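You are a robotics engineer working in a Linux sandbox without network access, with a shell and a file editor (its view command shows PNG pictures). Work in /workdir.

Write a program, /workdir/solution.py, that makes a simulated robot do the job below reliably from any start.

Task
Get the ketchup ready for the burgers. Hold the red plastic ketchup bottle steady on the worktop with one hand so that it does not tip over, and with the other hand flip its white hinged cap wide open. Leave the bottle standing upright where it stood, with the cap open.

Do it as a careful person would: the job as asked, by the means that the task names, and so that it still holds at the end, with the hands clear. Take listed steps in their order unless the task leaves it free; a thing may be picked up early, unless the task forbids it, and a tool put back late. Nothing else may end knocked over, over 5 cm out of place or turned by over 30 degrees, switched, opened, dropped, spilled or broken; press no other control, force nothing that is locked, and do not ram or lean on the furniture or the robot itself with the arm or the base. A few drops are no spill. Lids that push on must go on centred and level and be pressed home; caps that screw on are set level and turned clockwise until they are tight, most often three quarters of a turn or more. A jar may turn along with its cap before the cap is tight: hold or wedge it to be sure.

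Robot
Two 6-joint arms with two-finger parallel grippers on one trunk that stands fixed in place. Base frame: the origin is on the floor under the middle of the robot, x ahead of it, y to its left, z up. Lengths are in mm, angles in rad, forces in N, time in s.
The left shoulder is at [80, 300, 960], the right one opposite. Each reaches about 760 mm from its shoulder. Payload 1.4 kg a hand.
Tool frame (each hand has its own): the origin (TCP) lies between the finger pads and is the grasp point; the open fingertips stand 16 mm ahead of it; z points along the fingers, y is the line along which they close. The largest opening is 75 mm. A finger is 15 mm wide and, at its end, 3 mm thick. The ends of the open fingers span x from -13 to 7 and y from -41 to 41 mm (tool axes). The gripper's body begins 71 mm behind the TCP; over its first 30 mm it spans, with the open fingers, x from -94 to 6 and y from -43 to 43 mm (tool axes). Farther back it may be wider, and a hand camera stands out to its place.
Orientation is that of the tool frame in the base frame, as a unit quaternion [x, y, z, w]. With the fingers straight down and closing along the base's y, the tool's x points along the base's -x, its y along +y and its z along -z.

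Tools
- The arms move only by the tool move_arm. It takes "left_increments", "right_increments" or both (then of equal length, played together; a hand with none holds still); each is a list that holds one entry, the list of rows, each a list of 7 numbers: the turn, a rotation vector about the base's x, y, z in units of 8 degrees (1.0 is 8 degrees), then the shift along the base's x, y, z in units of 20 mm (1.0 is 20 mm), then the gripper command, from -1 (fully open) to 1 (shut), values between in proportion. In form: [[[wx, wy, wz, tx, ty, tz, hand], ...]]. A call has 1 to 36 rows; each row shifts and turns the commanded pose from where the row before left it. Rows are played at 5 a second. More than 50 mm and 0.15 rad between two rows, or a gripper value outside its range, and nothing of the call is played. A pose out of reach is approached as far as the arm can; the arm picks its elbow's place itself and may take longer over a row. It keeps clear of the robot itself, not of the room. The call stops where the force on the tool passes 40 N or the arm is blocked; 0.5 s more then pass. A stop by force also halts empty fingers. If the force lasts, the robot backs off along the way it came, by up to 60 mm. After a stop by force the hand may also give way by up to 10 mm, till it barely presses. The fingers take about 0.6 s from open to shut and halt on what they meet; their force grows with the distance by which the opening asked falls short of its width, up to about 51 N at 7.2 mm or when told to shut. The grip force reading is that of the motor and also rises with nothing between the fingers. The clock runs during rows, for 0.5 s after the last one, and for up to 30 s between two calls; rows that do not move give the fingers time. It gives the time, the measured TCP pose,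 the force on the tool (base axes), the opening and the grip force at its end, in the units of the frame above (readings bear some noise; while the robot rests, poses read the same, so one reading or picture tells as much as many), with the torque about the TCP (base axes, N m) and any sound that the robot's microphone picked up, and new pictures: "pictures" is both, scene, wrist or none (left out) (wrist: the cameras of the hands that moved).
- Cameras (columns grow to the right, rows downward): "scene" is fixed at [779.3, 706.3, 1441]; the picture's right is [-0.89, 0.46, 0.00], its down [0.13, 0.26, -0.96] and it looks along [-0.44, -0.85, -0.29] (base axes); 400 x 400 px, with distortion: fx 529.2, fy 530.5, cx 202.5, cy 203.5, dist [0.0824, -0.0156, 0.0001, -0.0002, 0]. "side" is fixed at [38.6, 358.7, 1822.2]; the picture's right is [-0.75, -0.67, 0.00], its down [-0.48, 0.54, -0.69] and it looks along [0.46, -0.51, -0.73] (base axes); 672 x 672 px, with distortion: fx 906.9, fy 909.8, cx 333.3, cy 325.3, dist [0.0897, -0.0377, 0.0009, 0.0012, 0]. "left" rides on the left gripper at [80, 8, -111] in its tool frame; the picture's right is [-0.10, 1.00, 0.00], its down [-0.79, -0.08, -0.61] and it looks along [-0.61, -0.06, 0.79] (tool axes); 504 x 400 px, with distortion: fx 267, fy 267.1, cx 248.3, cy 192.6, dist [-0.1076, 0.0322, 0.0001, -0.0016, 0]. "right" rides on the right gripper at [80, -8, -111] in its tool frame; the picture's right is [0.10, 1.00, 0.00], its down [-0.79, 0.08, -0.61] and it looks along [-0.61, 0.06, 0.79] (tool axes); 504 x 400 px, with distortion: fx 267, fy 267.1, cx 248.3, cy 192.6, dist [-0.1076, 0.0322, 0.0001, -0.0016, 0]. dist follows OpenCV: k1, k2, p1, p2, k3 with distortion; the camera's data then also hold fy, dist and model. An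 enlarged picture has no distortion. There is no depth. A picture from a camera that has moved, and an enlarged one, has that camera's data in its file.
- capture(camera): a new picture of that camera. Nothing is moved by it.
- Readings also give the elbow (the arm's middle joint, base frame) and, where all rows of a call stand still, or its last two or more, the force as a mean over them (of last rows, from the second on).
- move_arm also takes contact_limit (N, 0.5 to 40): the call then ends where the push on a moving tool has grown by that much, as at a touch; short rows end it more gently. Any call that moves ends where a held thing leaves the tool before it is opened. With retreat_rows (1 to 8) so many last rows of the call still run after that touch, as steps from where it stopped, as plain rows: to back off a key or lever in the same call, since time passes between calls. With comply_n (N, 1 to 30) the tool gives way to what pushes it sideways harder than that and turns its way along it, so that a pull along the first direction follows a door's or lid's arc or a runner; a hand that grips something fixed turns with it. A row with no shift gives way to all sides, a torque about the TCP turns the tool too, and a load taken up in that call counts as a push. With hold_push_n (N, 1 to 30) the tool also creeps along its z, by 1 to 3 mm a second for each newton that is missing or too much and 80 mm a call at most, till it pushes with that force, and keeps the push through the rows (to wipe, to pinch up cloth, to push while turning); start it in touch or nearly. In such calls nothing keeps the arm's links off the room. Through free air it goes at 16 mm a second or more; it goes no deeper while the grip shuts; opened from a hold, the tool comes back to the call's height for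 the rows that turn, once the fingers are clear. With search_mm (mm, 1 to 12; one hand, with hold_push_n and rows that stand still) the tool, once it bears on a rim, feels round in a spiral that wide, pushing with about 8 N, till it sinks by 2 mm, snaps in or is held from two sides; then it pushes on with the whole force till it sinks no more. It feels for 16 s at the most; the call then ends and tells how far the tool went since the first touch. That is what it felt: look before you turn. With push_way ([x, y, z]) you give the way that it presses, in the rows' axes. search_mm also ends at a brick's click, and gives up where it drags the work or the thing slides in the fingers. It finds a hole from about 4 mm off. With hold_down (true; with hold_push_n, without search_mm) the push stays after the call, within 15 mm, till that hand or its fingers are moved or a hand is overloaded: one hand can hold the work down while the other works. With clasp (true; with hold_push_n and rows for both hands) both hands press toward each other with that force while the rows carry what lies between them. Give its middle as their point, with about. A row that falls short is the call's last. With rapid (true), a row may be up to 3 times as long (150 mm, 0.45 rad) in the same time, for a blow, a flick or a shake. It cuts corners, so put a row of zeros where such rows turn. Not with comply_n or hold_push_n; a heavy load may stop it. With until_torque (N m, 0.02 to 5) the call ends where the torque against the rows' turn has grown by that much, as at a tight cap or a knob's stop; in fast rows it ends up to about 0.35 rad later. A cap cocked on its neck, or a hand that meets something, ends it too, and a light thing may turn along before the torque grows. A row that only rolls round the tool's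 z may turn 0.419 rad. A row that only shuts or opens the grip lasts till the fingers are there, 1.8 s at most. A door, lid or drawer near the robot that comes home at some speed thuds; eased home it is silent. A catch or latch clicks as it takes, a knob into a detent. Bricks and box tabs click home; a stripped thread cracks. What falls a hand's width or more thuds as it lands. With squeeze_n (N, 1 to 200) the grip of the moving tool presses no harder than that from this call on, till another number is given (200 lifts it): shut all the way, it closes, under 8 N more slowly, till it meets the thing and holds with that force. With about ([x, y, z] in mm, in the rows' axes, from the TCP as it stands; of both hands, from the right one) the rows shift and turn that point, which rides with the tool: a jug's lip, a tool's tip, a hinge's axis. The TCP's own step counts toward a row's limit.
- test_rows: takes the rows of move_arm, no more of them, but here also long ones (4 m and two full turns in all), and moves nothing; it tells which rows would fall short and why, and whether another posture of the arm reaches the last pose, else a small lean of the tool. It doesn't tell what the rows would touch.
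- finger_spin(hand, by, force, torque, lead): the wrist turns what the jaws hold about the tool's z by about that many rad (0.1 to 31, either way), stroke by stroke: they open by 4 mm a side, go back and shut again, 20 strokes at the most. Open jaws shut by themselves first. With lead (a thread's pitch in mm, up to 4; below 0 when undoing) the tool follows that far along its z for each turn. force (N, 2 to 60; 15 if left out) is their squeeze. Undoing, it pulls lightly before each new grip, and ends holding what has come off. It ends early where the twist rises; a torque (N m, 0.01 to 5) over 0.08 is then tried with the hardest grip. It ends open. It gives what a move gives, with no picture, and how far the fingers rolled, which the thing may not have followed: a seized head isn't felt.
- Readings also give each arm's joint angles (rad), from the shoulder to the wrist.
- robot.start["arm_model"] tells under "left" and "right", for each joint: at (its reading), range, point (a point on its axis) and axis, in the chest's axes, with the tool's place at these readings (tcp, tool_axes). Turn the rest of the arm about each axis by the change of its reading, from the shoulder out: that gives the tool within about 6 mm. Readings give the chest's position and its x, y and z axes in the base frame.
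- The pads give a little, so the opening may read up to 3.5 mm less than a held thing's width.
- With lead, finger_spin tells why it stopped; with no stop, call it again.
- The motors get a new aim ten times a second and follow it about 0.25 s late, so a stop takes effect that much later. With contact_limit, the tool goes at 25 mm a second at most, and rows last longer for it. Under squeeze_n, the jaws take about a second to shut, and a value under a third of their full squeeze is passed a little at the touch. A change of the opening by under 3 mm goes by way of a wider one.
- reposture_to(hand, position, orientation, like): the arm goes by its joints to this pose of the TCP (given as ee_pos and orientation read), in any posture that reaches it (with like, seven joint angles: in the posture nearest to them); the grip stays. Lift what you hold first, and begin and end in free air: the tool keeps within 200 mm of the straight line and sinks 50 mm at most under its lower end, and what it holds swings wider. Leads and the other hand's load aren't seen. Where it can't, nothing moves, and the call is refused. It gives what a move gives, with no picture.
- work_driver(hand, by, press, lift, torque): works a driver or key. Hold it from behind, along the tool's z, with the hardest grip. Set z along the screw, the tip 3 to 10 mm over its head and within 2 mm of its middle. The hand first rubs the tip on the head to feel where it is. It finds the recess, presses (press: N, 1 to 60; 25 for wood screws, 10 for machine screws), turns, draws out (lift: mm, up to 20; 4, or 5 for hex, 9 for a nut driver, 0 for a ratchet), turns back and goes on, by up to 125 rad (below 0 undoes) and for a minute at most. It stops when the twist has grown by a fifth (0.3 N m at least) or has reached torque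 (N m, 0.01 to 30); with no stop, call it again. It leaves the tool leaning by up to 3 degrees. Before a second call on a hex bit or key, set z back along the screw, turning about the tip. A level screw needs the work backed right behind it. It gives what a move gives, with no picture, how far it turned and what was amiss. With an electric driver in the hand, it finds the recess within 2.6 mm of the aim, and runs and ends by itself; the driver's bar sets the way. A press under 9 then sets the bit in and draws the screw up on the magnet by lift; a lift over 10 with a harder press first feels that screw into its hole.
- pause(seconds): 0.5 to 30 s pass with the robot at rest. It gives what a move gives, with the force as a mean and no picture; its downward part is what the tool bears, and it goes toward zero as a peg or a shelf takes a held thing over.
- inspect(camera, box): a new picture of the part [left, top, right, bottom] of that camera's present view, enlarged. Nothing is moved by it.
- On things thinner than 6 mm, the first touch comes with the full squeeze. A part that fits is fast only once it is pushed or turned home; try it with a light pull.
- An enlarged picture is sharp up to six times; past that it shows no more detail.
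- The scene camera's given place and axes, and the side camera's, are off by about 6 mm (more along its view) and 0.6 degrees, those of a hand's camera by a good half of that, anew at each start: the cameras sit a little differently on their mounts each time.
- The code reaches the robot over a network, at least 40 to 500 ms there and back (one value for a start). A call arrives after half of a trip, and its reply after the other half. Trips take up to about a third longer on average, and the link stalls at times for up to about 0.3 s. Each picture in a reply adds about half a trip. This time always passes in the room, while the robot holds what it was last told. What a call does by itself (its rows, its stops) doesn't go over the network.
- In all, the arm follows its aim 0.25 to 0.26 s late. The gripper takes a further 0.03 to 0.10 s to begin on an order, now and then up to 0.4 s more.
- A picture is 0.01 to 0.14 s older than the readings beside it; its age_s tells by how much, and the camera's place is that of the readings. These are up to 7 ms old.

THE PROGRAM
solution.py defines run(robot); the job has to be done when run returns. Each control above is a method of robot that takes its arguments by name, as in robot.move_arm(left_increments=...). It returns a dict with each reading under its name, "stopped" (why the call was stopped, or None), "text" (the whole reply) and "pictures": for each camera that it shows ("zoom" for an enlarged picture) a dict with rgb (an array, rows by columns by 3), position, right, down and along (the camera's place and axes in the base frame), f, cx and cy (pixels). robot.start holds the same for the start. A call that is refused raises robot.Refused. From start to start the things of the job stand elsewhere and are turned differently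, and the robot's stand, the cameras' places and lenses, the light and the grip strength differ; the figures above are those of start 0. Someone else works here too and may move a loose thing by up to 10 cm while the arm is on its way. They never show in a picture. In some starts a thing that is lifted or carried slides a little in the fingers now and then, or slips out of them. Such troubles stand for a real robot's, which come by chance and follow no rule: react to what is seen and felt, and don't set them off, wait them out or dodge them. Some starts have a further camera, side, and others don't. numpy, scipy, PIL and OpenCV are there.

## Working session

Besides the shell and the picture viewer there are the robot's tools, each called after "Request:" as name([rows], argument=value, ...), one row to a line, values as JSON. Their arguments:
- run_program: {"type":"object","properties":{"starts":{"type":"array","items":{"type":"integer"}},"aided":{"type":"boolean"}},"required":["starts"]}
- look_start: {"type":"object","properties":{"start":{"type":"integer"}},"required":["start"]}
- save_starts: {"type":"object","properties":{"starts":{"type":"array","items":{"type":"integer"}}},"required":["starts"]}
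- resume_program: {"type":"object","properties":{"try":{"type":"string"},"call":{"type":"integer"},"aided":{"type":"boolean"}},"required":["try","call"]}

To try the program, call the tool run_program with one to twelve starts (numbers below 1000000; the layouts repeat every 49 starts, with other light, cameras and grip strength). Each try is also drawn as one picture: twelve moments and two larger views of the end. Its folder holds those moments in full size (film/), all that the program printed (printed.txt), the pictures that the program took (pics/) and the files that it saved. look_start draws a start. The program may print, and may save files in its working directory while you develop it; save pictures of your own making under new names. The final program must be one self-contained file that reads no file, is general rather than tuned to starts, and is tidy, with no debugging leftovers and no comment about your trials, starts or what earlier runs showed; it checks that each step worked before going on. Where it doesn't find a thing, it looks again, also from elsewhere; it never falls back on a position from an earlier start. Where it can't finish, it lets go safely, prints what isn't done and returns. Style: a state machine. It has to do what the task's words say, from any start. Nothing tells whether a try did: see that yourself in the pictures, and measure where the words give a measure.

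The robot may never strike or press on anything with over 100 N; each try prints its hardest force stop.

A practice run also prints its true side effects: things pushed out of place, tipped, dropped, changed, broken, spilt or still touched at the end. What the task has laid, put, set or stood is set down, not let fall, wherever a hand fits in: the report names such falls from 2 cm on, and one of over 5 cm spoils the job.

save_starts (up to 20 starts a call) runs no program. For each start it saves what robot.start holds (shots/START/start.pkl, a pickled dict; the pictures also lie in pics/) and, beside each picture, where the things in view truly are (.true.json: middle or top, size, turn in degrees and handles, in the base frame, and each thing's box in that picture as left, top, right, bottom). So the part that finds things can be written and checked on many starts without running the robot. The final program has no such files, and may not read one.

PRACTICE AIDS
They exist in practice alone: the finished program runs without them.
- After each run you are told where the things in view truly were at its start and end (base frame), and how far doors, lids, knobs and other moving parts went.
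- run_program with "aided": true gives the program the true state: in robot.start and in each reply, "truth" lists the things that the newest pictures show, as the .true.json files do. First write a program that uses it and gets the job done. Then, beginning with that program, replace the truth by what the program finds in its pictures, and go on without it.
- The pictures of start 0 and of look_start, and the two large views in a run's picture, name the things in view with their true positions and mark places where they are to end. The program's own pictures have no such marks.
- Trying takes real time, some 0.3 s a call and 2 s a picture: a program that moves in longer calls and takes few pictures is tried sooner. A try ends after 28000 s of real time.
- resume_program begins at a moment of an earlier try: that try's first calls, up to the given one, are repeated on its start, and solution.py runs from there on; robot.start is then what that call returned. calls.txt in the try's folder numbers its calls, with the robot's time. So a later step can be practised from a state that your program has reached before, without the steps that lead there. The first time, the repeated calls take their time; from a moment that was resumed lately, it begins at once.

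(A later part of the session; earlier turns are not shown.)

```bash
cd /workdir; cat src/b_vision.py; cat src/y_dev.py src/z_log.py; cat mk3.sh; ls; cat t_plan2.py; cat geo.py
```

```text
# ---------------------------------------------------------------- the bottle's shape

# height, half width, half depth and squareness of the body's cross-sections
SECTIONS = np.array([
    [0, 36.0, 23.0, 2.6], [5, 40.3, 24.9, 2.65], [20, 40.6, 25.7, 2.65], [40, 40.8, 26.2, 2.65],
    [60, 38.7, 25.6, 2.65], [75, 37.5, 25.1, 2.65], [90, 39.4, 25.6, 2.65],
    [110, 40.8, 25.9, 2.65], [128, 40.0, 25.3, 2.65], [140, 35.3, 22.3, 2.65],
    [152, 29.0, 19.8, 2.5], [165, 22.2, 19.8, 2.2], [175, 17.6, 17.8, 2.0], [182, 16.8, 16.8, 2.0]])
SECTION_AT = PchipInterpolator(SECTIONS[:, 0], SECTIONS[:, 1:])
# side (sign of y), lower edge, upper edge and share of the width; the larger is under the tab
LABELS = ((-1, 25.5, 112.0, 0.949), (1, 30.0, 98.9, 0.880))
CAP_RADIUS = 20.0
SHOULDER = 135.0
COLLAR_FOOT = 181.0
HINGE = np.array([0.0, 20.0, 197.0])
LID_THICKNESS = 8.0


def skin(z, bearing):
    a, b, n = np.moveaxis(SECTION_AT(z), -1, 0)
    r = (np.abs(np.cos(bearing) / a) ** n + np.abs(np.sin(bearing) / b) ** n) ** (-1 / n)
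    return np.stack([r * np.cos(bearing), r * np.sin(bearing), z + 0 * r], -1)


def skin_and_normal(z, bearing):
    p = skin(z, bearing)
    return p, unit(np.cross(skin(z, bearing + 1e-3) - p, skin(z + 0.05, bearing) - p))


def label_span(z, share):
    a, b, n = np.moveaxis(SECTION_AT(z), -1, 0)
    return np.arctan2(a * share, b * (1 - share ** n) ** (1 / n))


def border_lines():
    """Points where the red ends on the skin, with normal, tangent and the way out of the red."""
    lines = [(np.full(56, 2.0), np.linspace(-np.pi, np.pi, 56, endpoint=False), -1, 0)]
    for side, low, high, share in LABELS:
        z, across = np.linspace(low + 3, high - 3, 24), np.linspace(-0.95, 0.95, 24)
        middle = side * np.pi / 2
        lines += [(z, middle + s * label_span(z, share), 0, -s) for s in (1, -1)]
        lines += [(np.full(24, h), middle + across * label_span(h, share), s, 0)
                  for h, s in ((low, 1), (high, -1))]
    parts = []
    for z, bearing, rise, swing in lines:
        p, normal = skin_and_normal(z, bearing)
        out = skin(z + 0.1 * rise, bearing + 0.002 * swing) - p
        parts.append([p, normal, np.gradient(p, axis=0), out])
    return np.concatenate(parts, axis=1)


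SKIN = skin_and_normal(np.arange(3, COLLAR_FOOT, 2.0)[:, None], np.linspace(0, 2 * np.pi, 121)[None])
BORDERS = border_lines()


def red_outline(eye):
    """Edges of the red as seen from eye (bottle frame): points and the way out of the red."""
    p, n = SKIN
    facing = dot(eye - p, n)
    i, j = np.nonzero(facing[:, :-1] * facing[:, 1:] < 0)
    share = (facing[i, j] / (facing[i, j] - facing[i, j + 1]))[:, None]
    rim, rim_out = (a[i, j] + share * (a[i, j + 1] - a[i, j]) for a in (p, n))
    bare = np.ones(len(rim), bool)
    for side, low, high, width in LABELS:
        bearing = np.abs(np.arctan2(rim[:, 0], side * rim[:, 1]))
        bare &= ((rim[:, 2] < low - 2) | (rim[:, 2] > high + 2)
                 | (bearing > label_span(rim[:, 2], width) + 0.25))

    p, n, tangent, out = BORDERS
    view = unit(eye - p)
    across = np.cross(tangent, view)
    across *= np.sign(dot(across, out))[:, None]
    shown = dot(unit(view[:, :2]), unit(n[:, :2])) > 0.3
    points, ways = np.vstack([rim[bare], p[shown]]), np.vstack([rim_out[bare], across[shown]])

    radius = SECTIONS[-1, 1]
    if eye[2] > COLLAR_FOOT:
        radius = CAP_RADIUS
        rise = (COLLAR_FOOT - points[:, 2:]) / (eye[2] - points[:, 2:])
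        clear = np.linalg.norm((points + (eye - points) * rise)[:, :2], axis=1) > radius + 1.5
        points, ways = points[clear], ways[clear]
    bearing = np.arctan2(eye[1], eye[0]) + np.linspace(-0.85, 0.85, 30)
    collar = np.c_[radius * np.cos(bearing), radius * np.sin(bearing), np.full(30, COLLAR_FOOT)]
    across = np.cross(np.gradient(collar, axis=0), eye - collar)
    return np.vstack([points, collar]), unit(np.vstack([ways, across * np.sign(across[:, 2:])]))


# ---------------------------------------------------------------- seeing

RED = 0.24  # least (R - G) / (R + G + B) of the bottle's plastic
GOOD_FIT = 0.42  # least share of the outline that has to lie on red edges
FAIR_FIT = 0.28  # the same from close by, where fingers hide some of it


def sample(image, uv):
    return map_coordinates(image, [uv[..., 1], uv[..., 0]], order=1, mode="nearest")


class View:
    """A picture with its camera."""

    def __init__(self, picture):
        self.rgb = picture["rgb"]
        self.eye = np.array(picture["position"], float)
        self.axes = np.array([picture["right"], picture["down"], picture["along"]], float)
        self.focal = np.array([picture["f"], picture.get("fy", picture["f"])])
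        self.centre = np.array([picture["cx"], picture["cy"]])
        self.dist = np.array(picture.get("dist", np.zeros(5)), float)
        self.size = np.array(self.rgb.shape[1::-1])
        smooth = cv2.GaussianBlur(self.rgb.astype(np.float32), (0, 0), 0.8)
        self.red = smooth[..., 0] - 1.25 * smooth[..., 1]
        self.redness = (smooth[..., 0] - smooth[..., 1]) / (smooth.sum(2) + 20)

    def project(self, points):
        q = (np.asarray(points) - self.eye) @ self.axes.T
        x, y = np.moveaxis(q[..., :2] / np.maximum(q[..., 2:], 1), -1, 0)
        k1, k2, p1, p2, k3 = self.dist
        r2 = np.minimum(x * x + y * y, 2.5)
        k = 1 + r2 * (k1 + r2 * (k2 + r2 * k3))
        bent = [x * k + 2 * p1 * x * y + p2 * (r2 + 2 * x * x),
                y * k + 2 * p2 * x * y + p1 * (r2 + 2 * y * y)]
        return np.stack(bent, -1) * self.focal + self.centre

    def rays(self, uv):
        flat = (np.asarray(uv, float).reshape(-1, 1, 2) - self.centre) / self.focal
        xy = cv2.undistortPoints(flat, np.eye(3), self.dist).reshape(-1, 2)
        return unit(np.c_[xy, np.ones(len(xy))] @ self.axes)

    def scale(self, points):
        """Pixels to the mm at these points."""
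        return self.focal[0] / np.maximum((points - self.eye) @ self.axes[2], 1)

    def inside(self, uv, margin=3):
        return ((uv > margin) & (uv < self.size - 1 - margin)).all(-1)


def red_edge_offsets(view, points, ways, reach):
    """Seek the end of the red along each way: offset in mm, way in the picture, whether found."""
    uv, scale = view.project(points), view.scale(points)
    tangent = view.project(points + 0.2 * np.cross(ways, unit(points - view.eye))) - uv
    across = unit(np.c_[tangent[:, 1], -tangent[:, 0]])
    across *= np.sign(dot(across, view.project(points + 0.2 * ways) - uv))[:, None]
    span = int(reach * np.median(scale) + 2)
    steps = np.arange(-span - 4, span + 4.01, 0.5)
    track = uv[:, None] + across[:, None] * steps[None, :, None]
    red, redness = sample(view.red, track), sample(view.redness, track)
    steps, track = steps[8:-8], track[:, 8:-8]
    drop, before, after = red[:, 6:-10] - red[:, 10:-6], redness[:, 2:-14], redness[:, 14:-2]
    deeper = sample(view.redness, track - (across * 3 * scale[:, None])[:, None])
    edge = ((np.maximum(deeper, before) > 0.22) & (before > 0.14) & (drop > 5)
            & (after < np.minimum(0.6 * before, 0.25)) & view.inside(track))
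    row = np.arange(len(points))
    best = np.argmax(np.where(edge, drop, -1) * (1 - 0.4 * np.abs(steps) / span), 1)
    found = edge[row, best] & (best > 0) & (best < len(steps) - 1)
    best = np.clip(best, 1, len(steps) - 2)
    a, b, c = drop[row, best - 1], drop[row, best], drop[row, best + 1]
    pixels = steps[best] + 0.5 * np.clip((a - c) / (2 * np.minimum(a - 2 * b + c, -1e-6)), -1, 1)
    return pixels / scale, across, found


def shown_outline(view, bottle, above):
    points, ways = red_outline(bottle.into(view.eye))
    keep = (points[:, 2] >= above) & view.inside(view.project(bottle.out(points)))
    return bottle.out(points[keep]), ways[keep] @ bottle.axes.T


def fit_bottle(view, bottle, doubt, reaches=(8, 8, 6, 4, 3, 2, 1.5, 1.5), above=0.0):
    """Lay the bottle's outline on the red edges; gives its pose and the share of edges that fit.

    doubt is how far the given pose may be off: shift, tilt and yaw.
    """
    shift, tilt, yaw = doubt
    stiffness = 1 / np.r_[[shift] * 3, np.radians([tilt, tilt, yaw])] ** 2
    pivot = np.array([0, 0, (above + COLLAR_FOOT) / 2])
    total = np.zeros(6)
    for reach in reaches:
        points, ways = shown_outline(view, bottle, above)
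        if len(points) < 30:
            return bottle, 0.0
        offsets, across, found = red_edge_offsets(view, points, ways, reach)
        if found.sum() < 15:
            return bottle, 0.0
        middle, uv = bottle.out(pivot), view.project(points)
        slope = np.stack([dot(view.project(points + 0.1 * e) - uv, across) for e in np.eye(3)], 1)
        slope *= 10 / view.scale(points)[:, None]
        jacobian, offsets = np.c_[slope, np.cross(points - middle, slope)][found], offsets[found]
        prior, step = stiffness * reach ** 2, np.zeros(6)
        for width in (0.6, 0.6, 0.25, 0.25, 0.25, 0.25):
            weighed = jacobian.T / (1 + ((offsets - jacobian @ step) / (reach * width)) ** 2) ** 2
            step = np.linalg.solve(weighed @ jacobian + np.diag(prior),
                                   weighed @ offsets - prior * total)
        total += step
        axes = Rotation.from_rotvec(step[3:]).as_matrix() @ bottle.axes
        bottle = Pose(middle + step[:3] - axes @ pivot, axes)
    return bottle, np.sum(np.abs(offsets - jacobian @ step) < 0.8) / len(points)


def slide_bottle(view, bottle, span, above=0.0):
    """Shift the bottle, across the view mostly, to where its outline best encloses red."""
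    points, ways = (a[::3] for a in shown_outline(view, bottle, above))
    if len(points) < 10:
        return bottle
    ahead = unit(points.mean(0) - view.eye)
    aside = unit(np.cross(ahead, UP))
    steps = np.arange(-span, span + 0.1, 3)
    grid = np.array(np.meshgrid(steps, steps, [-0.3 * span, 0, 0.3 * span])).reshape(3, -1).T
    shifts = grid @ np.array([aside, np.cross(aside, ahead), ahead])
    mask = cv2.GaussianBlur((view.redness > RED).astype(np.float32), (0, 0), 1.5)
    inner, outer = (view.project(points + s * ways + shifts[:, None]) for s in (-3, 3))
    score = (sample(mask, inner) - sample(mask, outer)) * (view.inside(inner) & view.inside(outer))
    return Pose(bottle.place + shifts[np.argmax(score.sum(1))], bottle.axes)


def red_patches(view):
    """For the largest red patches: level direction, breadth and rise of the top (as slopes)."""
    _, patch, stats, _ = cv2.connectedComponentsWithStats((view.redness > RED).astype(np.uint8))
    area = stats[:, cv2.CC_STAT_AREA]
    for k in 1 + np.argsort(-area[1:])[:3]:
        if area[k] >= 100:
            rays = view.rays(np.argwhere(patch == k)[:, ::-1])
            ahead = unit(rays.mean(0) * [1, 1, 0])
            aside, rise = np.array([np.cross(UP, ahead), UP]) @ rays.T / (rays @ ahead)
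            yield ahead, np.ptp(aside) + 3 / view.focal[0], rise.max()


def tab_evidence(view, bottle):
    """Above zero if the taller label, which is under the tab, lies where this pose has it."""
    evidence = 0.0
    for side in (-1, 1):
        bearing = side * np.pi / 2 + np.linspace(-0.9, 0.9, 19)
        p, n = skin_and_normal(np.array([[102.5], [104.0], [105.5]]), bearing[None])
        uv = view.project(bottle.out(p))
        weight = np.maximum(dot(unit(bottle.into(view.eye) - p), n) - 0.15, 0) * view.inside(uv)
        evidence += side * np.mean(weight * np.sign(sample(view.redness, uv) - RED))
    return evidence


def find_bottle(view, tilt):
    """Seek the bottle in the whole view; gives its pose or None."""
    doubt = (100, tilt, 25)
    for ahead, breadth, rise in red_patches(view):
        tries = []
        for yaw in range(0, 360, 20):
            axes = turned("z", yaw)
            distance = np.ptp(SKIN[0] @ axes.T @ np.cross(UP, ahead)) / breadth
            guess = Pose(view.eye + distance * (ahead + rise * UP) - COLLAR_FOOT * UP, axes)
            tries.append(fit_bottle(view, guess, doubt, (14, 10, 8, 6, 4, 2.5, 1.5)))
        bottle = max(tries, key=lambda t: t[1])[0]
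        if tab_evidence(view, bottle) < 0:
            bottle = bottle.spun(180)
        bottle, share = fit_bottle(view, bottle, doubt)
        if share > GOOD_FIT:
            return bottle
    return None


def fingertip_ray(view, guess):
    """Ray to the dark fingertip that should show near the point guess."""
    corner = view.project(guess).astype(int) - 22
    crop = view.rgb[corner[1]:corner[1] + 47, corner[0]:corner[0] + 44]
    grey = cv2.resize(crop, None, fx=8, fy=8, interpolation=cv2.INTER_CUBIC).mean(2)
    grey = cv2.GaussianBlur(grey, (0, 0), 3)
    dark = grey < (np.percentile(grey, 4) + np.median(grey[:160])) / 2
    patch = cv2.connectedComponents(dark.astype(np.uint8))[1]
    rows, columns = np.nonzero(patch == 1 + np.bincount(patch[-1], minlength=2)[1:].argmax())
    tip = np.array([columns[rows < rows.min() + 16].mean() + 0.5, rows.min()])
    return view.rays(corner + tip / 8 - 0.5)[0]


def box_around(view, point, radius):
    """The part of the view that shows radius mm around point."""
    half = int(min(radius * view.scale(point), view.size.min() / 2))
    u, v = np.clip(view.project(point), half, view.size - half).astype(int).tolist()
    return [u - half, v - half, u + half, v + half]

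class Dev(Job):
    def note(s,t):
        B=s.opener; R=B.bottle.axes; r=s.robot; click='C'*('click' in B.readings['text']); r.capture(camera=B.side); T=r.T
        print(' ',t,'L%g'%T['lid']['now'],'t%d'%(int(T['bottle'].get('top_z',0))%100),I(B.bottle.into(B.pose.place)),click,end=';')
    def plan(s):
        st=super().plan(); print(s.holder.side,s.choice[1:],end=''); return st
    def measure(s,arm,view):
        T=s.robot.T; a=T['lid']['now']; ax=T['lid']['axis']; print('\nLID',a,'fit %.2f'%arm.share,'dyaw %d'%wrap(heading_of(ax)+180-arm.bottle.yaw),I(s.holder.bottle.into(s.holder.pose.place)),end=' ')
        if view: s.data.append(dict(view=dict(rgb=view.rgb,position=view.eye,right=view.axes[0],down=view.axes[1],along=view.axes[2],f=view.focal[0],fy=view.focal[1],cx=view.centre[0],cy=view.centre[1]),bottle=tuple(arm.bottle),angle=a,heading=arm.heading))
        return a
    def restart(s): print('RESTART',[getattr(a,'share',None) for a in s.arms]); return super().restart()
def run(robot):
    r=Logged(robot); j=Dev(r); j.data=[]
    try: j.run()
    finally: r.save(); pickle.dump(j.data,open('lids.pkl','wb'))

# ---- development harness
import pickle
np.set_printoptions(suppress=True,precision=1,linewidth=200)
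class Logged:
    def __init__(s,robot): s._r=robot; s.start=robot.start; s.Refused=robot.Refused; s.log=[('start',{},robot.start)]; s.T={}; s.last={}; s.note(robot.start); s.T0=dict(s.T)
    def note(s,r):
        s.last.update({k:v for k,v in r.items() if k!='pictures'})
        for t in r.get('truth') or []: s.T[t['name'].split()[-1]]=t
    def __getattr__(s,n):
        def f(**kw):
            r=getattr(s._r,n)(**kw); s.log.append((n,kw,r)); s.note(r)
            if r.get('stopped') and 'held thing' not in r['stopped']: print(' F!' if 'force on the tool' in r['stopped'] else r['stopped'][:90],end=' ')
            return r
        return f
    def save(s): pickle.dump(s.log,open('out.pkl','wb'))
def I(v): return str([int(round(float(x))) for x in v]).replace(' ','')
#!/bin/bash
cat src/a_head.py src/b_vision.py src/c_arm.py src/d_job.py > /tmp/core.py; cat /tmp/core.py src/z_log.py src/${1:-y_dev}.py > solution.py; python3 -c "import solution"
dev
geo.py
grid.py
hold.py
kin0.py
mk.sh
mk2.sh
mk3.sh
mksig.py
mont.py
multi.py
pics
res.py
runs
shape.py
sheet.py
shots
solution.py
src
start0
summ.py
t_find.py
t_find2.py
t_gap.py
t_lay.py
t_lay2.py
t_plan.py
t_plan2.py
tips.py
from geo import *
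import time
class R: pass
def seg(a,b,n=12): return a+np.linspace(0,1,n)[:,None]*(b-a)
for no in range(49):
    T=things(no); b=Pose(np.r_[T['bottle']['centre'][:2],910.],turned('z',T['bottle']['yaw']))
    r=R(); r.start={}; j=Job(r)
    for a in j.arms: a.bottle=b
    t=time.time(); j.plan(); t=time.time()-t; A,B=j.holder,j.opener
    PA=[A.at(*FAR_FROM_BODY),A.at(*ON_BODY),A.at(*ON_BODY,j.turn_needed),A.at(100,205)]; far=B.at(*FAR_FROM_CAP); g0=min(gap(p,75,far,75) for p in PA)
    B.bottle=b.spun(j.turn_needed); B.heading-=j.turn_needed
    PB=[far,B.at(*BEFORE_CAP),B.at(*ON_CAP),j.fingertip_at(-2,-22,172),j.fingertip_at(-3,44,207),B.at(0,250)]
    g=min(gap(PA[2],42,p,w) for p,w in zip(PB,(75,75,62,75,75)))
    clear=[]
    for k,t_ in T.items():
        if k in('bottle','lid') or 'size' not in t_: continue
        O=Pose(np.array(t_['centre']),turned('z',t_.get('yaw',0) or 0)); sz=np.array(t_['size'])/2
        def d(P):
            q=np.abs(O.into(P))
            if k=='roll': return np.hypot(np.maximum(np.hypot(q[:,0],q[:,1])-sz[0],0),np.maximum(q[:,2]-sz[2],0)).min()
            return np.linalg.norm(np.maximum(q-sz,0),axis=1).min()
        m=min(min(d(p.out(cloud(75)[::7])),d(seg(p.out(WRIST_IN_TOOL),p.out(WRIST_IN_TOOL)+unit((a.base-p.out(WRIST_IN_TOOL))*[1,1,0])*150))-35) for a,P in ((A,PA),(B,PB)) for p in P)
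        if m<50: clear.append((k,int(m)))
    print(no,int(wrap(b.yaw-90)),A.side[0],j.choice[1:],'%.2f %.2f'%(max(map(A.strain,PA)),max(map(B.strain,PB))),int(g0),int(g),*clear)
print(t)
import sys,json,glob; sys.path.insert(0,'/tmp')
from core import *
from scipy.spatial import cKDTree
from functools import lru_cache
@lru_cache(None)
def cloud(w):
    P=[]
    for z in np.arange(16,-59,-2.):
        top=np.interp(-z,[-16,9,29,40,48],[-4,-30,-50,-70,-96]); t=np.interp(-z,[-16,48],[3,27])
        for x in np.linspace(top,6.5,int((6.5-top)/3)+2):
            for y in np.linspace(0,t,int(t/3)+2): P+=[[x,w/2+y,z],[x,-w/2-y,z]]
    def box(a,b): return np.array(np.meshgrid(*[np.linspace(i,j,int(abs(j-i)/3)+2) for i,j in zip(a,b)])).reshape(3,-1).T.tolist()
    P+=box([-90,-w/2-20,-70],[6,w/2+20,-58])+box([-94,-43,-83],[6,43,-71])+box([-94,-17,-101],[-72,17,-83])+box([-72,-28,-190],[-16,28,-83])+box([72,-20,-138],[101,20,-105])+box([-16,-10,-125],[80,10,-112])
    return np.array(P)
def at(back,z,h,p,roll=0): return Pose(z*UP-back*level(h),tool_axes(h,p,roll))
def gap(A,wa,B,wb):
    a=A.out(cloud(wa)); b=B.out(cloud(wb)); return min(cKDTree(a).query(b,distance_upper_bound=30)[0].min(),30)
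def joints(base,pose):
    wrist,ahead=pose.out(WRIST_IN_TOOL),pose.axes[:,2]
    outward=unit((wrist-base)*[1,1,0]); link=unit(dot(ahead,outward)*outward+ahead[2]*UP)
    span=wrist-WRIST_LINK*link-base-20*outward; length=np.linalg.norm(span)
    cosine=(FOREARM**2+length**2-UPPER_ARM**2)/(2*FOREARM*length)
    forearm=np.arctan2(span[2],dot(span,outward))-np.arccos(np.clip(cosine,-1,1))
    return length,np.degrees(forearm-np.arctan2(link[2],dot(link,outward)))-14,np.degrees(np.arccos(min(1,dot(link,ahead))))
def strain(base,pose):
    l,b,a=joints(base,pose); return max((l-450)/60,(abs(b)-50)/35,(a-45)/38,0)
def things(no):
    T={}
    for f in glob.glob(f'shots/{no}/pics/*.true.json'):
        j=json.load(open(f)); j=j['things'] if isinstance(j,dict) else j
        for t in j: T[t['name'].split()[-1]]=t
    return T
if __name__=='__main__':
    print('old',gap(at(12,58,0,25),44,at(10,174,90,22),52),gap(at(12,58,0,25),44,at(8,181,90,22),52),gap(at(12,58,0,25),44,at(0,186,90,2),52))
    for hb,hz,hp in ((18,112,0),(18,108,4),(18,118,-5),(22,50,25)):
        print(hb,hz,hp,[[int(gap(at(hb,hz,0,hp),44,at(5,175,d,p),52)) for d in (70,75,80,90,100,110)] for p in (8,25)])
```

```bash
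cd /workdir; ./mk3.sh y_dev; python3 t_plan2.py; cat multi.py sheet.py
```

```text
0 63 l (60, 95, 10) 0.76 0.81 30 15
1 -91 l (50, 25, 10) 0.35 0.82 5 3 ('roll', 2)
2 -106 l (15, 25, 10) 0.01 0.80 30 3
3 -108 l (15, 25, 20) 0.00 0.82 30 3
4 89 r (40, 25, 20) 0.63 0.80 10 3
5 -81 l (35, 25, 0) 0.57 0.86 16 3
6 54 l (30, 115, 0) 0.74 1.23 30 6
7 154 r (0, 55, 10) 0.60 0.49 30 5
8 30 l (10, 105, 0) 0.79 1.22 30 12
9 -53 r (50, 95, 20) 0.73 1.14 30 15
10 114 r (0, 25, 0) 0.00 0.69 30 3
11 -43 r (45, 95, 20) 0.59 0.87 30 15
12 106 r (60, 25, 0) 0.78 0.66 5 3
13 -76 l (60, 25, 0) 0.69 0.72 5 3
14 -12 r (5, 95, 20) 0.92 1.08 30 15
15 122 r (5, 25, 20) 0.00 0.87 30 3
16 -4 r (5, 95, 20) 0.81 0.96 30 15
17 -137 l (5, 35, 0) 0.00 0.64 30 4
18 117 r (15, 25, 20) 0.00 0.78 30 3
19 64 l (60, 95, 20) 0.76 1.04 30 15
20 135 r (25, 25, 0) 0.39 0.54 27 3
21 -139 l (0, 35, 0) 0.00 0.69 30 4
22 -52 r (40, 95, 10) 0.68 1.09 30 15
23 -89 l (30, 25, 0) 0.27 0.82 21 3
24 156 r (0, 35, 0) 0.50 0.74 30 4
25 -41 r (40, 95, 10) 0.72 0.85 30 15
26 -143 l (0, 25, 0) 0.12 0.47 30 3
27 -100 l (25, 25, 10) 0.15 0.77 27 3 ('roll', 45)
28 24 l (25, 95, 20) 0.59 0.96 30 15 ('roll', 29)
29 69 l (55, 115, 20) 0.00 0.87 30 5 ('roll', 46)
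30 -46 r (55, 95, 20) 0.77 0.81 30 15
31 127 r (45, 25, 0) 0.81 0.57 6 3
32 -5 r (10, 95, 10) 0.80 1.00 30 15
33 141 r (0, 35, 0) 0.00 0.68 30 4
34 143 r (0, 45, 0) 0.00 0.80 30 5
35 -118 l (20, 25, 0) 0.00 0.73 30 3 ('roll', -15)
36 -140 l (5, 45, 20) 0.00 0.76 30 4
37 -11 r (15, 95, 20) 0.70 0.99 30 15
38 51 l (50, 95, 10) 0.72 0.84 30 15 ('platter', 15)
39 98 r (25, 25, 20) 0.40 0.86 27 3
40 156 r (5, 45, 10) 0.00 0.73 30 5
41 151 r (20, 25, 0) 0.63 0.49 30 3
42 160 r (0, 55, 0) 0.56 0.59 30 6
43 -166 l (0, 65, 10) 0.78 0.58 30 8
44 -14 l (-5, 95, 20) 1.10 0.93 30 15 ('roll', 44)
45 20 l (20, 105, 20) 0.62 0.91 30 11 ('roll', 7)
46 124 r (20, 25, 0) 0.17 0.76 30 3
47 144 r (25, 25, 0) 0.68 0.62 27 3
48 -59 r (60, 95, 20) 0.73 0.82 30 15
0.2952702045440674
import sys,glob,cv2,numpy as np,os
# multi.py runprefix kind n width : last n pictures of that kind of each start, one row a start
pre,kind,n,w=sys.argv[1],sys.argv[2],int(sys.argv[3]),int(sys.argv[4]); rows=[]
for r in sorted(glob.glob(f'runs/{pre}*'),key=lambda s:int(s.split('start')[1])):
    fs=[f for f in sorted(glob.glob(f'{r}/pics/*{kind}*.png')) if not os.path.basename(f).startswith('000')]; fs=eval('fs'+sys.argv[5])[:n] if len(sys.argv)>5 else fs[-n:]; ims=[]
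    for f in fs:
        im=cv2.imread(f); k=w/max(im.shape[:2]); im=cv2.resize(im,None,fx=k,fy=k,interpolation=cv2.INTER_AREA if k<1 else cv2.INTER_CUBIC); im=(255*(im/255)**.7).astype(np.uint8)
        o=np.zeros((w,w,3),np.uint8); o[:im.shape[0],:im.shape[1]]=im; cv2.putText(o,r.split('start')[1]+' '+os.path.basename(f)[:-4],(5,18),0,0.55,(0,255,255),1); ims.append(o)
    while len(ims)<n: ims.append(np.zeros((w,w,3),np.uint8))
    rows.append(np.hstack(ims))
cv2.imwrite('pics/a.png',np.vstack(rows))
import sys,glob,cv2,numpy as np,os
# sheet.py run cols width [indices or glob]
run=sys.argv[1]; n=int(sys.argv[2]); w=int(sys.argv[3])
fs=[f for f in sorted(glob.glob(f'runs/{run}/pics/*.png')) if not os.path.basename(f).startswith('000')]
if len(sys.argv)>4: fs=eval('fs'+sys.argv[4]) if sys.argv[4].startswith('[') and ':' in sys.argv[4] else [fs[i] for i in eval(sys.argv[4])]
ims=[]
for f in fs:
    im=cv2.imread(f); k=w/max(im.shape[:2]); im=cv2.resize(im,None,fx=k,fy=k,interpolation=cv2.INTER_AREA if k<1 else cv2.INTER_CUBIC)
    o=np.zeros((w,w,3),np.uint8); o[:im.shape[0],:im.shape[1]]=im; cv2.putText(o,os.path.basename(f)[:-4],(5,18),0,0.55,(0,255,255),1); ims.append(o)
while len(ims)%n: ims.append(ims[0]*0)
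cv2.imwrite('pics/a.png',np.vstack([np.hstack(ims[i:i+n]) for i in range(0,len(ims),n)]))
```

Request:
run_program(starts=[2,4,0,14,35,34], aided=true)

```text
start 2: the program ran to its end; ended at 89 s after 74 calls; force stops 1, the hardest at 40 N; side effects: none; picture: runs/046_start2/film.png
truly, at the start (base frame, mm): tomato ketchup bottle middle [491.0, 28.0, 1008.0], turned -16.0 degrees; tomato ketchup bottle flip lid middle [491.0, 28.0, 1110.0], turned to -0.0 degrees (shut 0.0, open 150.0); kitchen roll middle [478.0, -417.0, 1025.0], turned -60.0 degrees; dish brush middle [450.0, -625.0, 930.0], turned -78.0 degrees; bun top middle [731.0, 282.0, 931.0]; serving platter middle [732.0, 225.0, 920.0], turned -90.0 degrees; tongs middle [668.0, 566.0, 925.0], turned 92.0 degrees; bun top middle [731.0, 169.0, 931.0]
truly, at the end (base frame, mm): tomato ketchup bottle middle [489.0, 36.0, 1010.0]; tomato ketchup bottle flip lid middle [503.0, 73.0, 1113.0], turned to 150.0 degrees (shut 0.0, open 150.0); kitchen roll middle [478.0, -417.0, 1025.0], turned -60.0 degrees; bun top middle [731.0, 169.0, 931.0]; serving platter middle [732.0, 225.0, 920.0], turned -90.0 degrees; bun top middle [731.0, 282.0, 931.0]
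truly, parts that move: tomato ketchup bottle flip lid turns from 0 (shut) to 150 (open) degrees: -0 at the start, -0 to 150 on the way, 150 at the end
left (15, 25, 10)
LID 0.1 fit 0.57 dyaw -1 [-6,-5,117]   H L0 t25 [3,-1,180] ; F!    L12.2 t11 [3,-3,181] C;
LID 55.3 fit 0.57 dyaw -2 [-6,-3,116] 
LID 150.0 fit 0.52 dyaw -5 [-6,-1,116] 
LID 150.0 fit 0.78 dyaw -6 [-105,-6,206]

start 4: the program ran to its end; ended at 230 s after 202 calls; force stops 2, the hardest at 40 N; side effects: none; picture: runs/046_start4/film.png
truly, at the start (base frame, mm): tomato ketchup bottle middle [484.0, 46.0, 1008.0], turned 179.0 degrees; tomato ketchup bottle flip lid middle [484.0, 46.0, 1110.0], turned to -0.0 degrees (shut 0.0, open 150.0); kitchen roll middle [528.0, -417.0, 1025.0], turned -60.0 degrees; dish brush middle [500.0, -625.0, 930.0], turned -78.0 degrees
truly, at the end (base frame, mm): tomato ketchup bottle middle [491.0, 22.0, 1010.0]; tomato ketchup bottle flip lid middle [488.0, -17.0, 1113.0], turned to 150.0 degrees (shut 0.0, open 150.0); bun top middle [781.0, 169.0, 931.0]; serving platter middle [782.0, 225.0, 920.0], turned -90.0 degrees
truly, parts that move: tomato ketchup bottle flip lid turns from 0 (shut) to 150 (open) degrees: -0 at the start, -0 to 150 on the way, 150 at the end
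right (40, 25, 20)
LID -0.0 fit 0.50 dyaw 3 [6,-8,117]   H L-0 t24 [-2,-2,179] ; F!    L10.7 t10 [-2,-5,183] C; F! 
LID 31.9 fit 0.47 dyaw 4 [6,-13,119]   under L36.8 t11 [-40,-17,182] ;  up L46.3 t8 [-40,-7,236] ;
LID 46.4 fit 0.47 dyaw 3 [6,1,116]   under L46.4 t8 [-40,-16,184] ;  up L46.4 t8 [-39,-8,238] ;
LID 46.4 fit 0.51 dyaw 2 [6,2,115]   under L46.4 t8 [-40,-16,182] ;  up L46.4 t9 [-40,-7,235] ;
LID 46.5 fit 0.50 dyaw 2 [6,2,115]   under L46.5 t9 [-39,-18,183] ;  up L46.5 t9 [-40,-8,236] ;
LID 46.6 fit 0.41 dyaw 2 [6,1,116]   under L46.6 t9 [-40,-17,182] ;  up L46.6 t9 [-40,-8,236] ;
LID 46.6 fit 0.43 dyaw 5 [6,1,116]   under L46.7 t9 [-41,-17,183] ;  up L46.7 t9 [-40,-7,236] ;
LID 46.8 fit 0.47 dyaw 3 [6,2,115]   under L46.9 t8 [-41,-17,183] ;  up L46.9 t9 [-39,-7,235] ;
LID 47.0 fit 0.50 dyaw 3 [6,0,116]   under L47.1 t9 [-40,-17,185] ;  up L47.1 t9 [-42,-11,211] ;
LID 75.2 fit 0.41 dyaw 3 [6,0,116] 
LID 150.0 fit 0.43 dyaw 2 [6,-1,117] 
LID 150.0 fit 0.70 dyaw -4 [99,-21,207]

start 0: the program ran to its end; ended at 125 s after 90 calls; force stops 1, the hardest at 40 N; side effects: none; picture: runs/046_start0/film.png
truly, at the start (base frame, mm): tomato ketchup bottle middle [514.0, 23.0, 1008.0], turned 153.0 degrees; tomato ketchup bottle flip lid middle [514.0, 23.0, 1110.0], turned to -0.0 degrees (shut 0.0, open 150.0); kitchen roll middle [478.0, -517.0, 1025.0], turned -60.0 degrees; bun top middle [731.0, 182.0, 931.0]
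truly, at the end (base frame, mm): tomato ketchup bottle middle [511.0, 23.0, 1010.0]; tomato ketchup bottle flip lid middle [493.0, -13.0, 1113.0], turned to 150.0 degrees (shut 0.0, open 150.0); bun top middle [731.0, 69.0, 931.0]; serving platter middle [732.0, 125.0, 920.0], turned -90.0 degrees; bun top middle [731.0, 182.0, 931.0]
truly, parts that move: tomato ketchup bottle flip lid turns from 0 (shut) to 150 (open) degrees: -0 at the start, -0 to 150 on the way, 150 at the end
left (60, 95, 10)
LID -0.0 fit 0.88 dyaw 2 [9,-5,110]   H L-0 t18 [-3,0,180] ; F!    L0.7 t7 [-2,-6,214] ;
LID 0.9 fit 0.60 dyaw 2 [12,-8,109]   under L80.8 t9 [-9,18,181] ;  up L80.8 t9 [-9,22,210] ;
LID 81.3 fit 0.58 dyaw 0 [4,1,109] 
LID 150.0 fit 0.55 dyaw -1 [5,1,111] 
LID 150.0 fit 0.91 dyaw 2 [104,-1,202]

start 14: the program ran to its end; ended at 75 s after 76 calls; force stops 0; side effects: none; picture: runs/046_start14/film.png
truly, at the start (base frame, mm): tomato ketchup bottle middle [465.0, -37.0, 1008.0], turned 78.0 degrees; tomato ketchup bottle flip lid middle [465.0, -37.0, 1110.0], turned to -0.0 degrees (shut 0.0, open 150.0); kitchen roll middle [528.0, -467.0, 1025.0], turned -60.0 degrees
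truly, at the end (base frame, mm): tomato ketchup bottle middle [461.0, -35.0, 1010.0]; tomato ketchup bottle flip lid middle [422.0, -29.0, 1113.0], turned to 150.0 degrees (shut 0.0, open 150.0); kitchen roll middle [528.0, -467.0, 1025.0], turned -60.0 degrees; bun top middle [781.0, 119.0, 931.0]; serving platter middle [782.0, 175.0, 920.0], turned -90.0 degrees; bun top middle [781.0, 232.0, 931.0]
truly, parts that move: tomato ketchup bottle flip lid turns from 0 (shut) to 150 (open) degrees: -0 at the start, -0 to 150 on the way, 150 at the end
right (10, 95, 20)
LID 0.0 fit 0.80 dyaw -1 [-7,0,115]   H L0.1 t24 [3,-1,178] ;   L7.3 t11 [14,9,184] C;
LID 72.6 fit 0.70 dyaw 4 [-5,2,117] 
LID 150.0 fit 0.75 dyaw 4 [-5,2,118] 
LID 150.0 fit 0.86 dyaw 2 [-104,-4,208]

start 35: the program ran to its end; ended at 169 s after 194 calls; force stops 0; side effects: none; picture: runs/046_start35/film.png
truly, at the start (base frame, mm): tomato ketchup bottle middle [600.0, -94.0, 1008.0], turned -28.0 degrees; tomato ketchup bottle flip lid middle [600.0, -94.0, 1110.0], turned to -0.0 degrees (shut 0.0, open 150.0); kitchen roll middle [478.0, -417.0, 1025.0], turned -60.0 degrees; dish brush middle [450.0, -625.0, 930.0], turned -78.0 degrees; bun top middle [731.0, 282.0, 931.0]; serving platter middle [732.0, 225.0, 920.0], turned -90.0 degrees; tongs middle [668.0, 566.0, 925.0], turned 92.0 degrees; bun top middle [731.0, 169.0, 931.0]
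truly, at the end (base frame, mm): tomato ketchup bottle middle [596.0, -92.0, 1010.0]; tomato ketchup bottle flip lid middle [614.0, -56.0, 1113.0], turned to 150.0 degrees (shut 0.0, open 150.0); kitchen roll middle [513.0, -434.0, 1025.0], turned -83.0 degrees; bun top middle [731.0, 169.0, 931.0]; mayonnaise tub middle [878.0, -197.0, 946.0], turned -90.0 degrees; serving platter middle [732.0, 225.0, 920.0], turned -90.0 degrees; chopping board middle [895.0, -271.0, 920.0], turned -88.0 degrees; pale chopping board middle [891.0, -268.0, 911.0], turned -89.0 degrees; bun top middle [731.0, 282.0, 931.0]; tap spout middle [809.0, -535.0, 1183.0], turned to 0.0 degrees (shut -35.0, open 35.0)
truly, parts that move: tomato ketchup bottle flip lid turns from 0 (shut) to 150 (open) degrees: -0 at the start, -0 to 150 on the way, 150 at the end; tap spout turns from -35 (shut) to 35 (open) degrees: 0 at the start, 0 to 0 on the way, 0 at the end; tap lever turns from 0 (shut) to 50 (open) degrees: -0 at the start, -0 to -0 on the way, -0 at the end
left (20, 25, 0)
LID -0.0 fit 0.65 dyaw 2 [-5,-5,116]   H L-0 t26 [0,-2,178] ;   L0.2 t20 [-1,-1,227] ;
LID 0.2 fit 0.57 dyaw 2 [-5,-4,116]   under L-0 t25 [40,-19,178] ;  up L-0 t27 [44,-6,221] ;
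LID 0.1 fit 0.62 dyaw 3 [-5,-4,117]   H L0 t17 [2,-3,178] ;   L-0 t25 [-6,3,208] ;
LID -0.0 fit 0.53 dyaw 4 [-5,-9,117]   under L0.2 t25 [37,-18,171] ;  up L0.1 t21 [36,-7,209] ;
LID -0.0 fit 0.63 dyaw 4 [-6,-6,115]   H L-0 t24 [0,-3,178] ;   L0.2 t21 [-4,-1,216] ;
LID 0.3 fit 0.54 dyaw 2 [-6,-6,114]   under L-0 t15 [36,-18,187] ;  up L0.3 t17 [43,-4,231] ;
LID 0.3 fit 0.56 dyaw 3 [-6,-5,114]   H L0.3 t17 [1,-2,178] ;   L0.8 t8 [1,-1,205] C;
LID 0.9 fit 0.71 dyaw 4 [-5,-5,113]   under L60.9 t7 [41,-19,177] ;  up L60.9 t7 [35,-7,237] ;
LID 60.9 fit 0.80 dyaw 3 [-6,-1,113] 
LID 150.0 fit 0.75 dyaw 3 [-6,-1,114] 
LID 150.0 fit 0.82 dyaw 2 [-104,7,204]

start 34: the program ran to its end; ended at 96 s after 103 calls; force stops 0; side effects: none; picture: runs/046_start34/film.png
truly, at the start (base frame, mm): tomato ketchup bottle middle [504.0, -17.0, 1008.0], turned -127.0 degrees; tomato ketchup bottle flip lid middle [504.0, -17.0, 1110.0], turned to -0.0 degrees (shut 0.0, open 150.0); kitchen roll middle [428.0, -417.0, 1025.0], turned -60.0 degrees; dish brush middle [400.0, -625.0, 930.0], turned -78.0 degrees; washing-up liquid middle [410.0, -800.0, 979.0], turned -90.0 degrees; bun top middle [681.0, 282.0, 931.0]; sponge middle [550.0, -680.0, 926.0]; serving platter middle [682.0, 225.0, 920.0], turned -90.0 degrees; bun top middle [681.0, 169.0, 931.0]; tongs middle [618.0, 566.0, 925.0], turned 92.0 degrees; tap lever middle [654.0, -595.0, 965.0], turned to -0.0 degrees (shut 0.0, open 50.0)
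truly, at the end (base frame, mm): tomato ketchup bottle middle [503.0, -18.0, 1010.0]; tomato ketchup bottle flip lid middle [533.0, -44.0, 1113.0], turned to 150.0 degrees (shut 0.0, open 150.0); bun top middle [681.0, 169.0, 931.0]; serving platter middle [682.0, 225.0, 920.0], turned -90.0 degrees; kitchen roll middle [428.0, -417.0, 1025.0], turned -60.0 degrees; bun top middle [681.0, 282.0, 931.0]; mayonnaise tub middle [828.0, -197.0, 946.0], turned -90.0 degrees
truly, parts that move: tomato ketchup bottle flip lid turns from 0 (shut) to 150 (open) degrees: -0 at the start, -0 to 150 on the way, 150 at the end; tap lever turns from 0 (shut) to 50 (open) degrees: -0 at the start, -0 to -0 on the way, -0 at the end; washing-up liquid pump slides from 0 (shut) to 13 (open) mm: -0 at the start, -0 to -0 on the way, -0 at the end
right (0, 45, 0)
LID -0.0 fit 0.39 dyaw -1 [7,-3,117]   H L-0 t14 [-1,-2,178] ;   L0.5 t15 [7,-1,216] C;
LID 0.7 fit 0.74 dyaw -4 [7,-5,116]   under L0.7 t10 [-36,-5,177] ;  up L20.6 t10 [-36,5,238] ;
LID 20.8 fit 0.90 dyaw -4 [7,-2,118]   under L21 t10 [-38,-5,178] ;  up L47.8 t7 [-37,3,229] ;
LID 59.3 fit 0.84 dyaw -6 [7,-2,116] 
LID 150.0 fit 0.78 dyaw -6 [6,-3,117] 
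LID 150.0 fit 0.92 dyaw -1 [106,4,211]
```

```bash
cd /workdir; cat > lidsheet.py <<'E'
import sys,glob,pickle,cv2,numpy as np
# lidsheet.py glob cols width [slice]
D=[]
for r in sorted(glob.glob('runs/'+sys.argv[1]+'/lids.pkl')):
    for k,d in enumerate(pickle.load(open(r,'rb'))): d['name']=r.split('/')[1].replace('_start','.')+'.%d'%k; D.append(d)
if len(sys.argv)>4: D=eval(sys.argv[4])
n,w=int(sys.argv[2]),int(sys.argv[3]); ims=[]
for d in D:
    im=cv2.resize(d['view']['rgb'][::-1,::-1,::-1].copy(),(w,w),interpolation=cv2.INTER_AREA); im=(255*(im/255)**.8).astype(np.uint8)
    cv2.putText(im,'%s a%d h%d'%(d['name'],d['angle'],d['heading']),(3,14),0,0.42,(0,0,255),1); ims.append(im)
while len(ims)%n: ims.append(ims[0]*0)
cv2.imwrite('pics/a.png',np.vstack([np.hstack(ims[i:i+n]) for i in range(0,len(ims),n)])); print(len(D),D[0]['view']['rgb'].shape)
E
python3 lidsheet.py '046*' 6 260 '[d for i,d in enumerate(D) if i==0 or abs(d["angle"]-D[i-1]["angle"])>0.45 or d["heading"]!=D[i-1]["heading"]]'
```

```text
30 (396, 504, 3)
```

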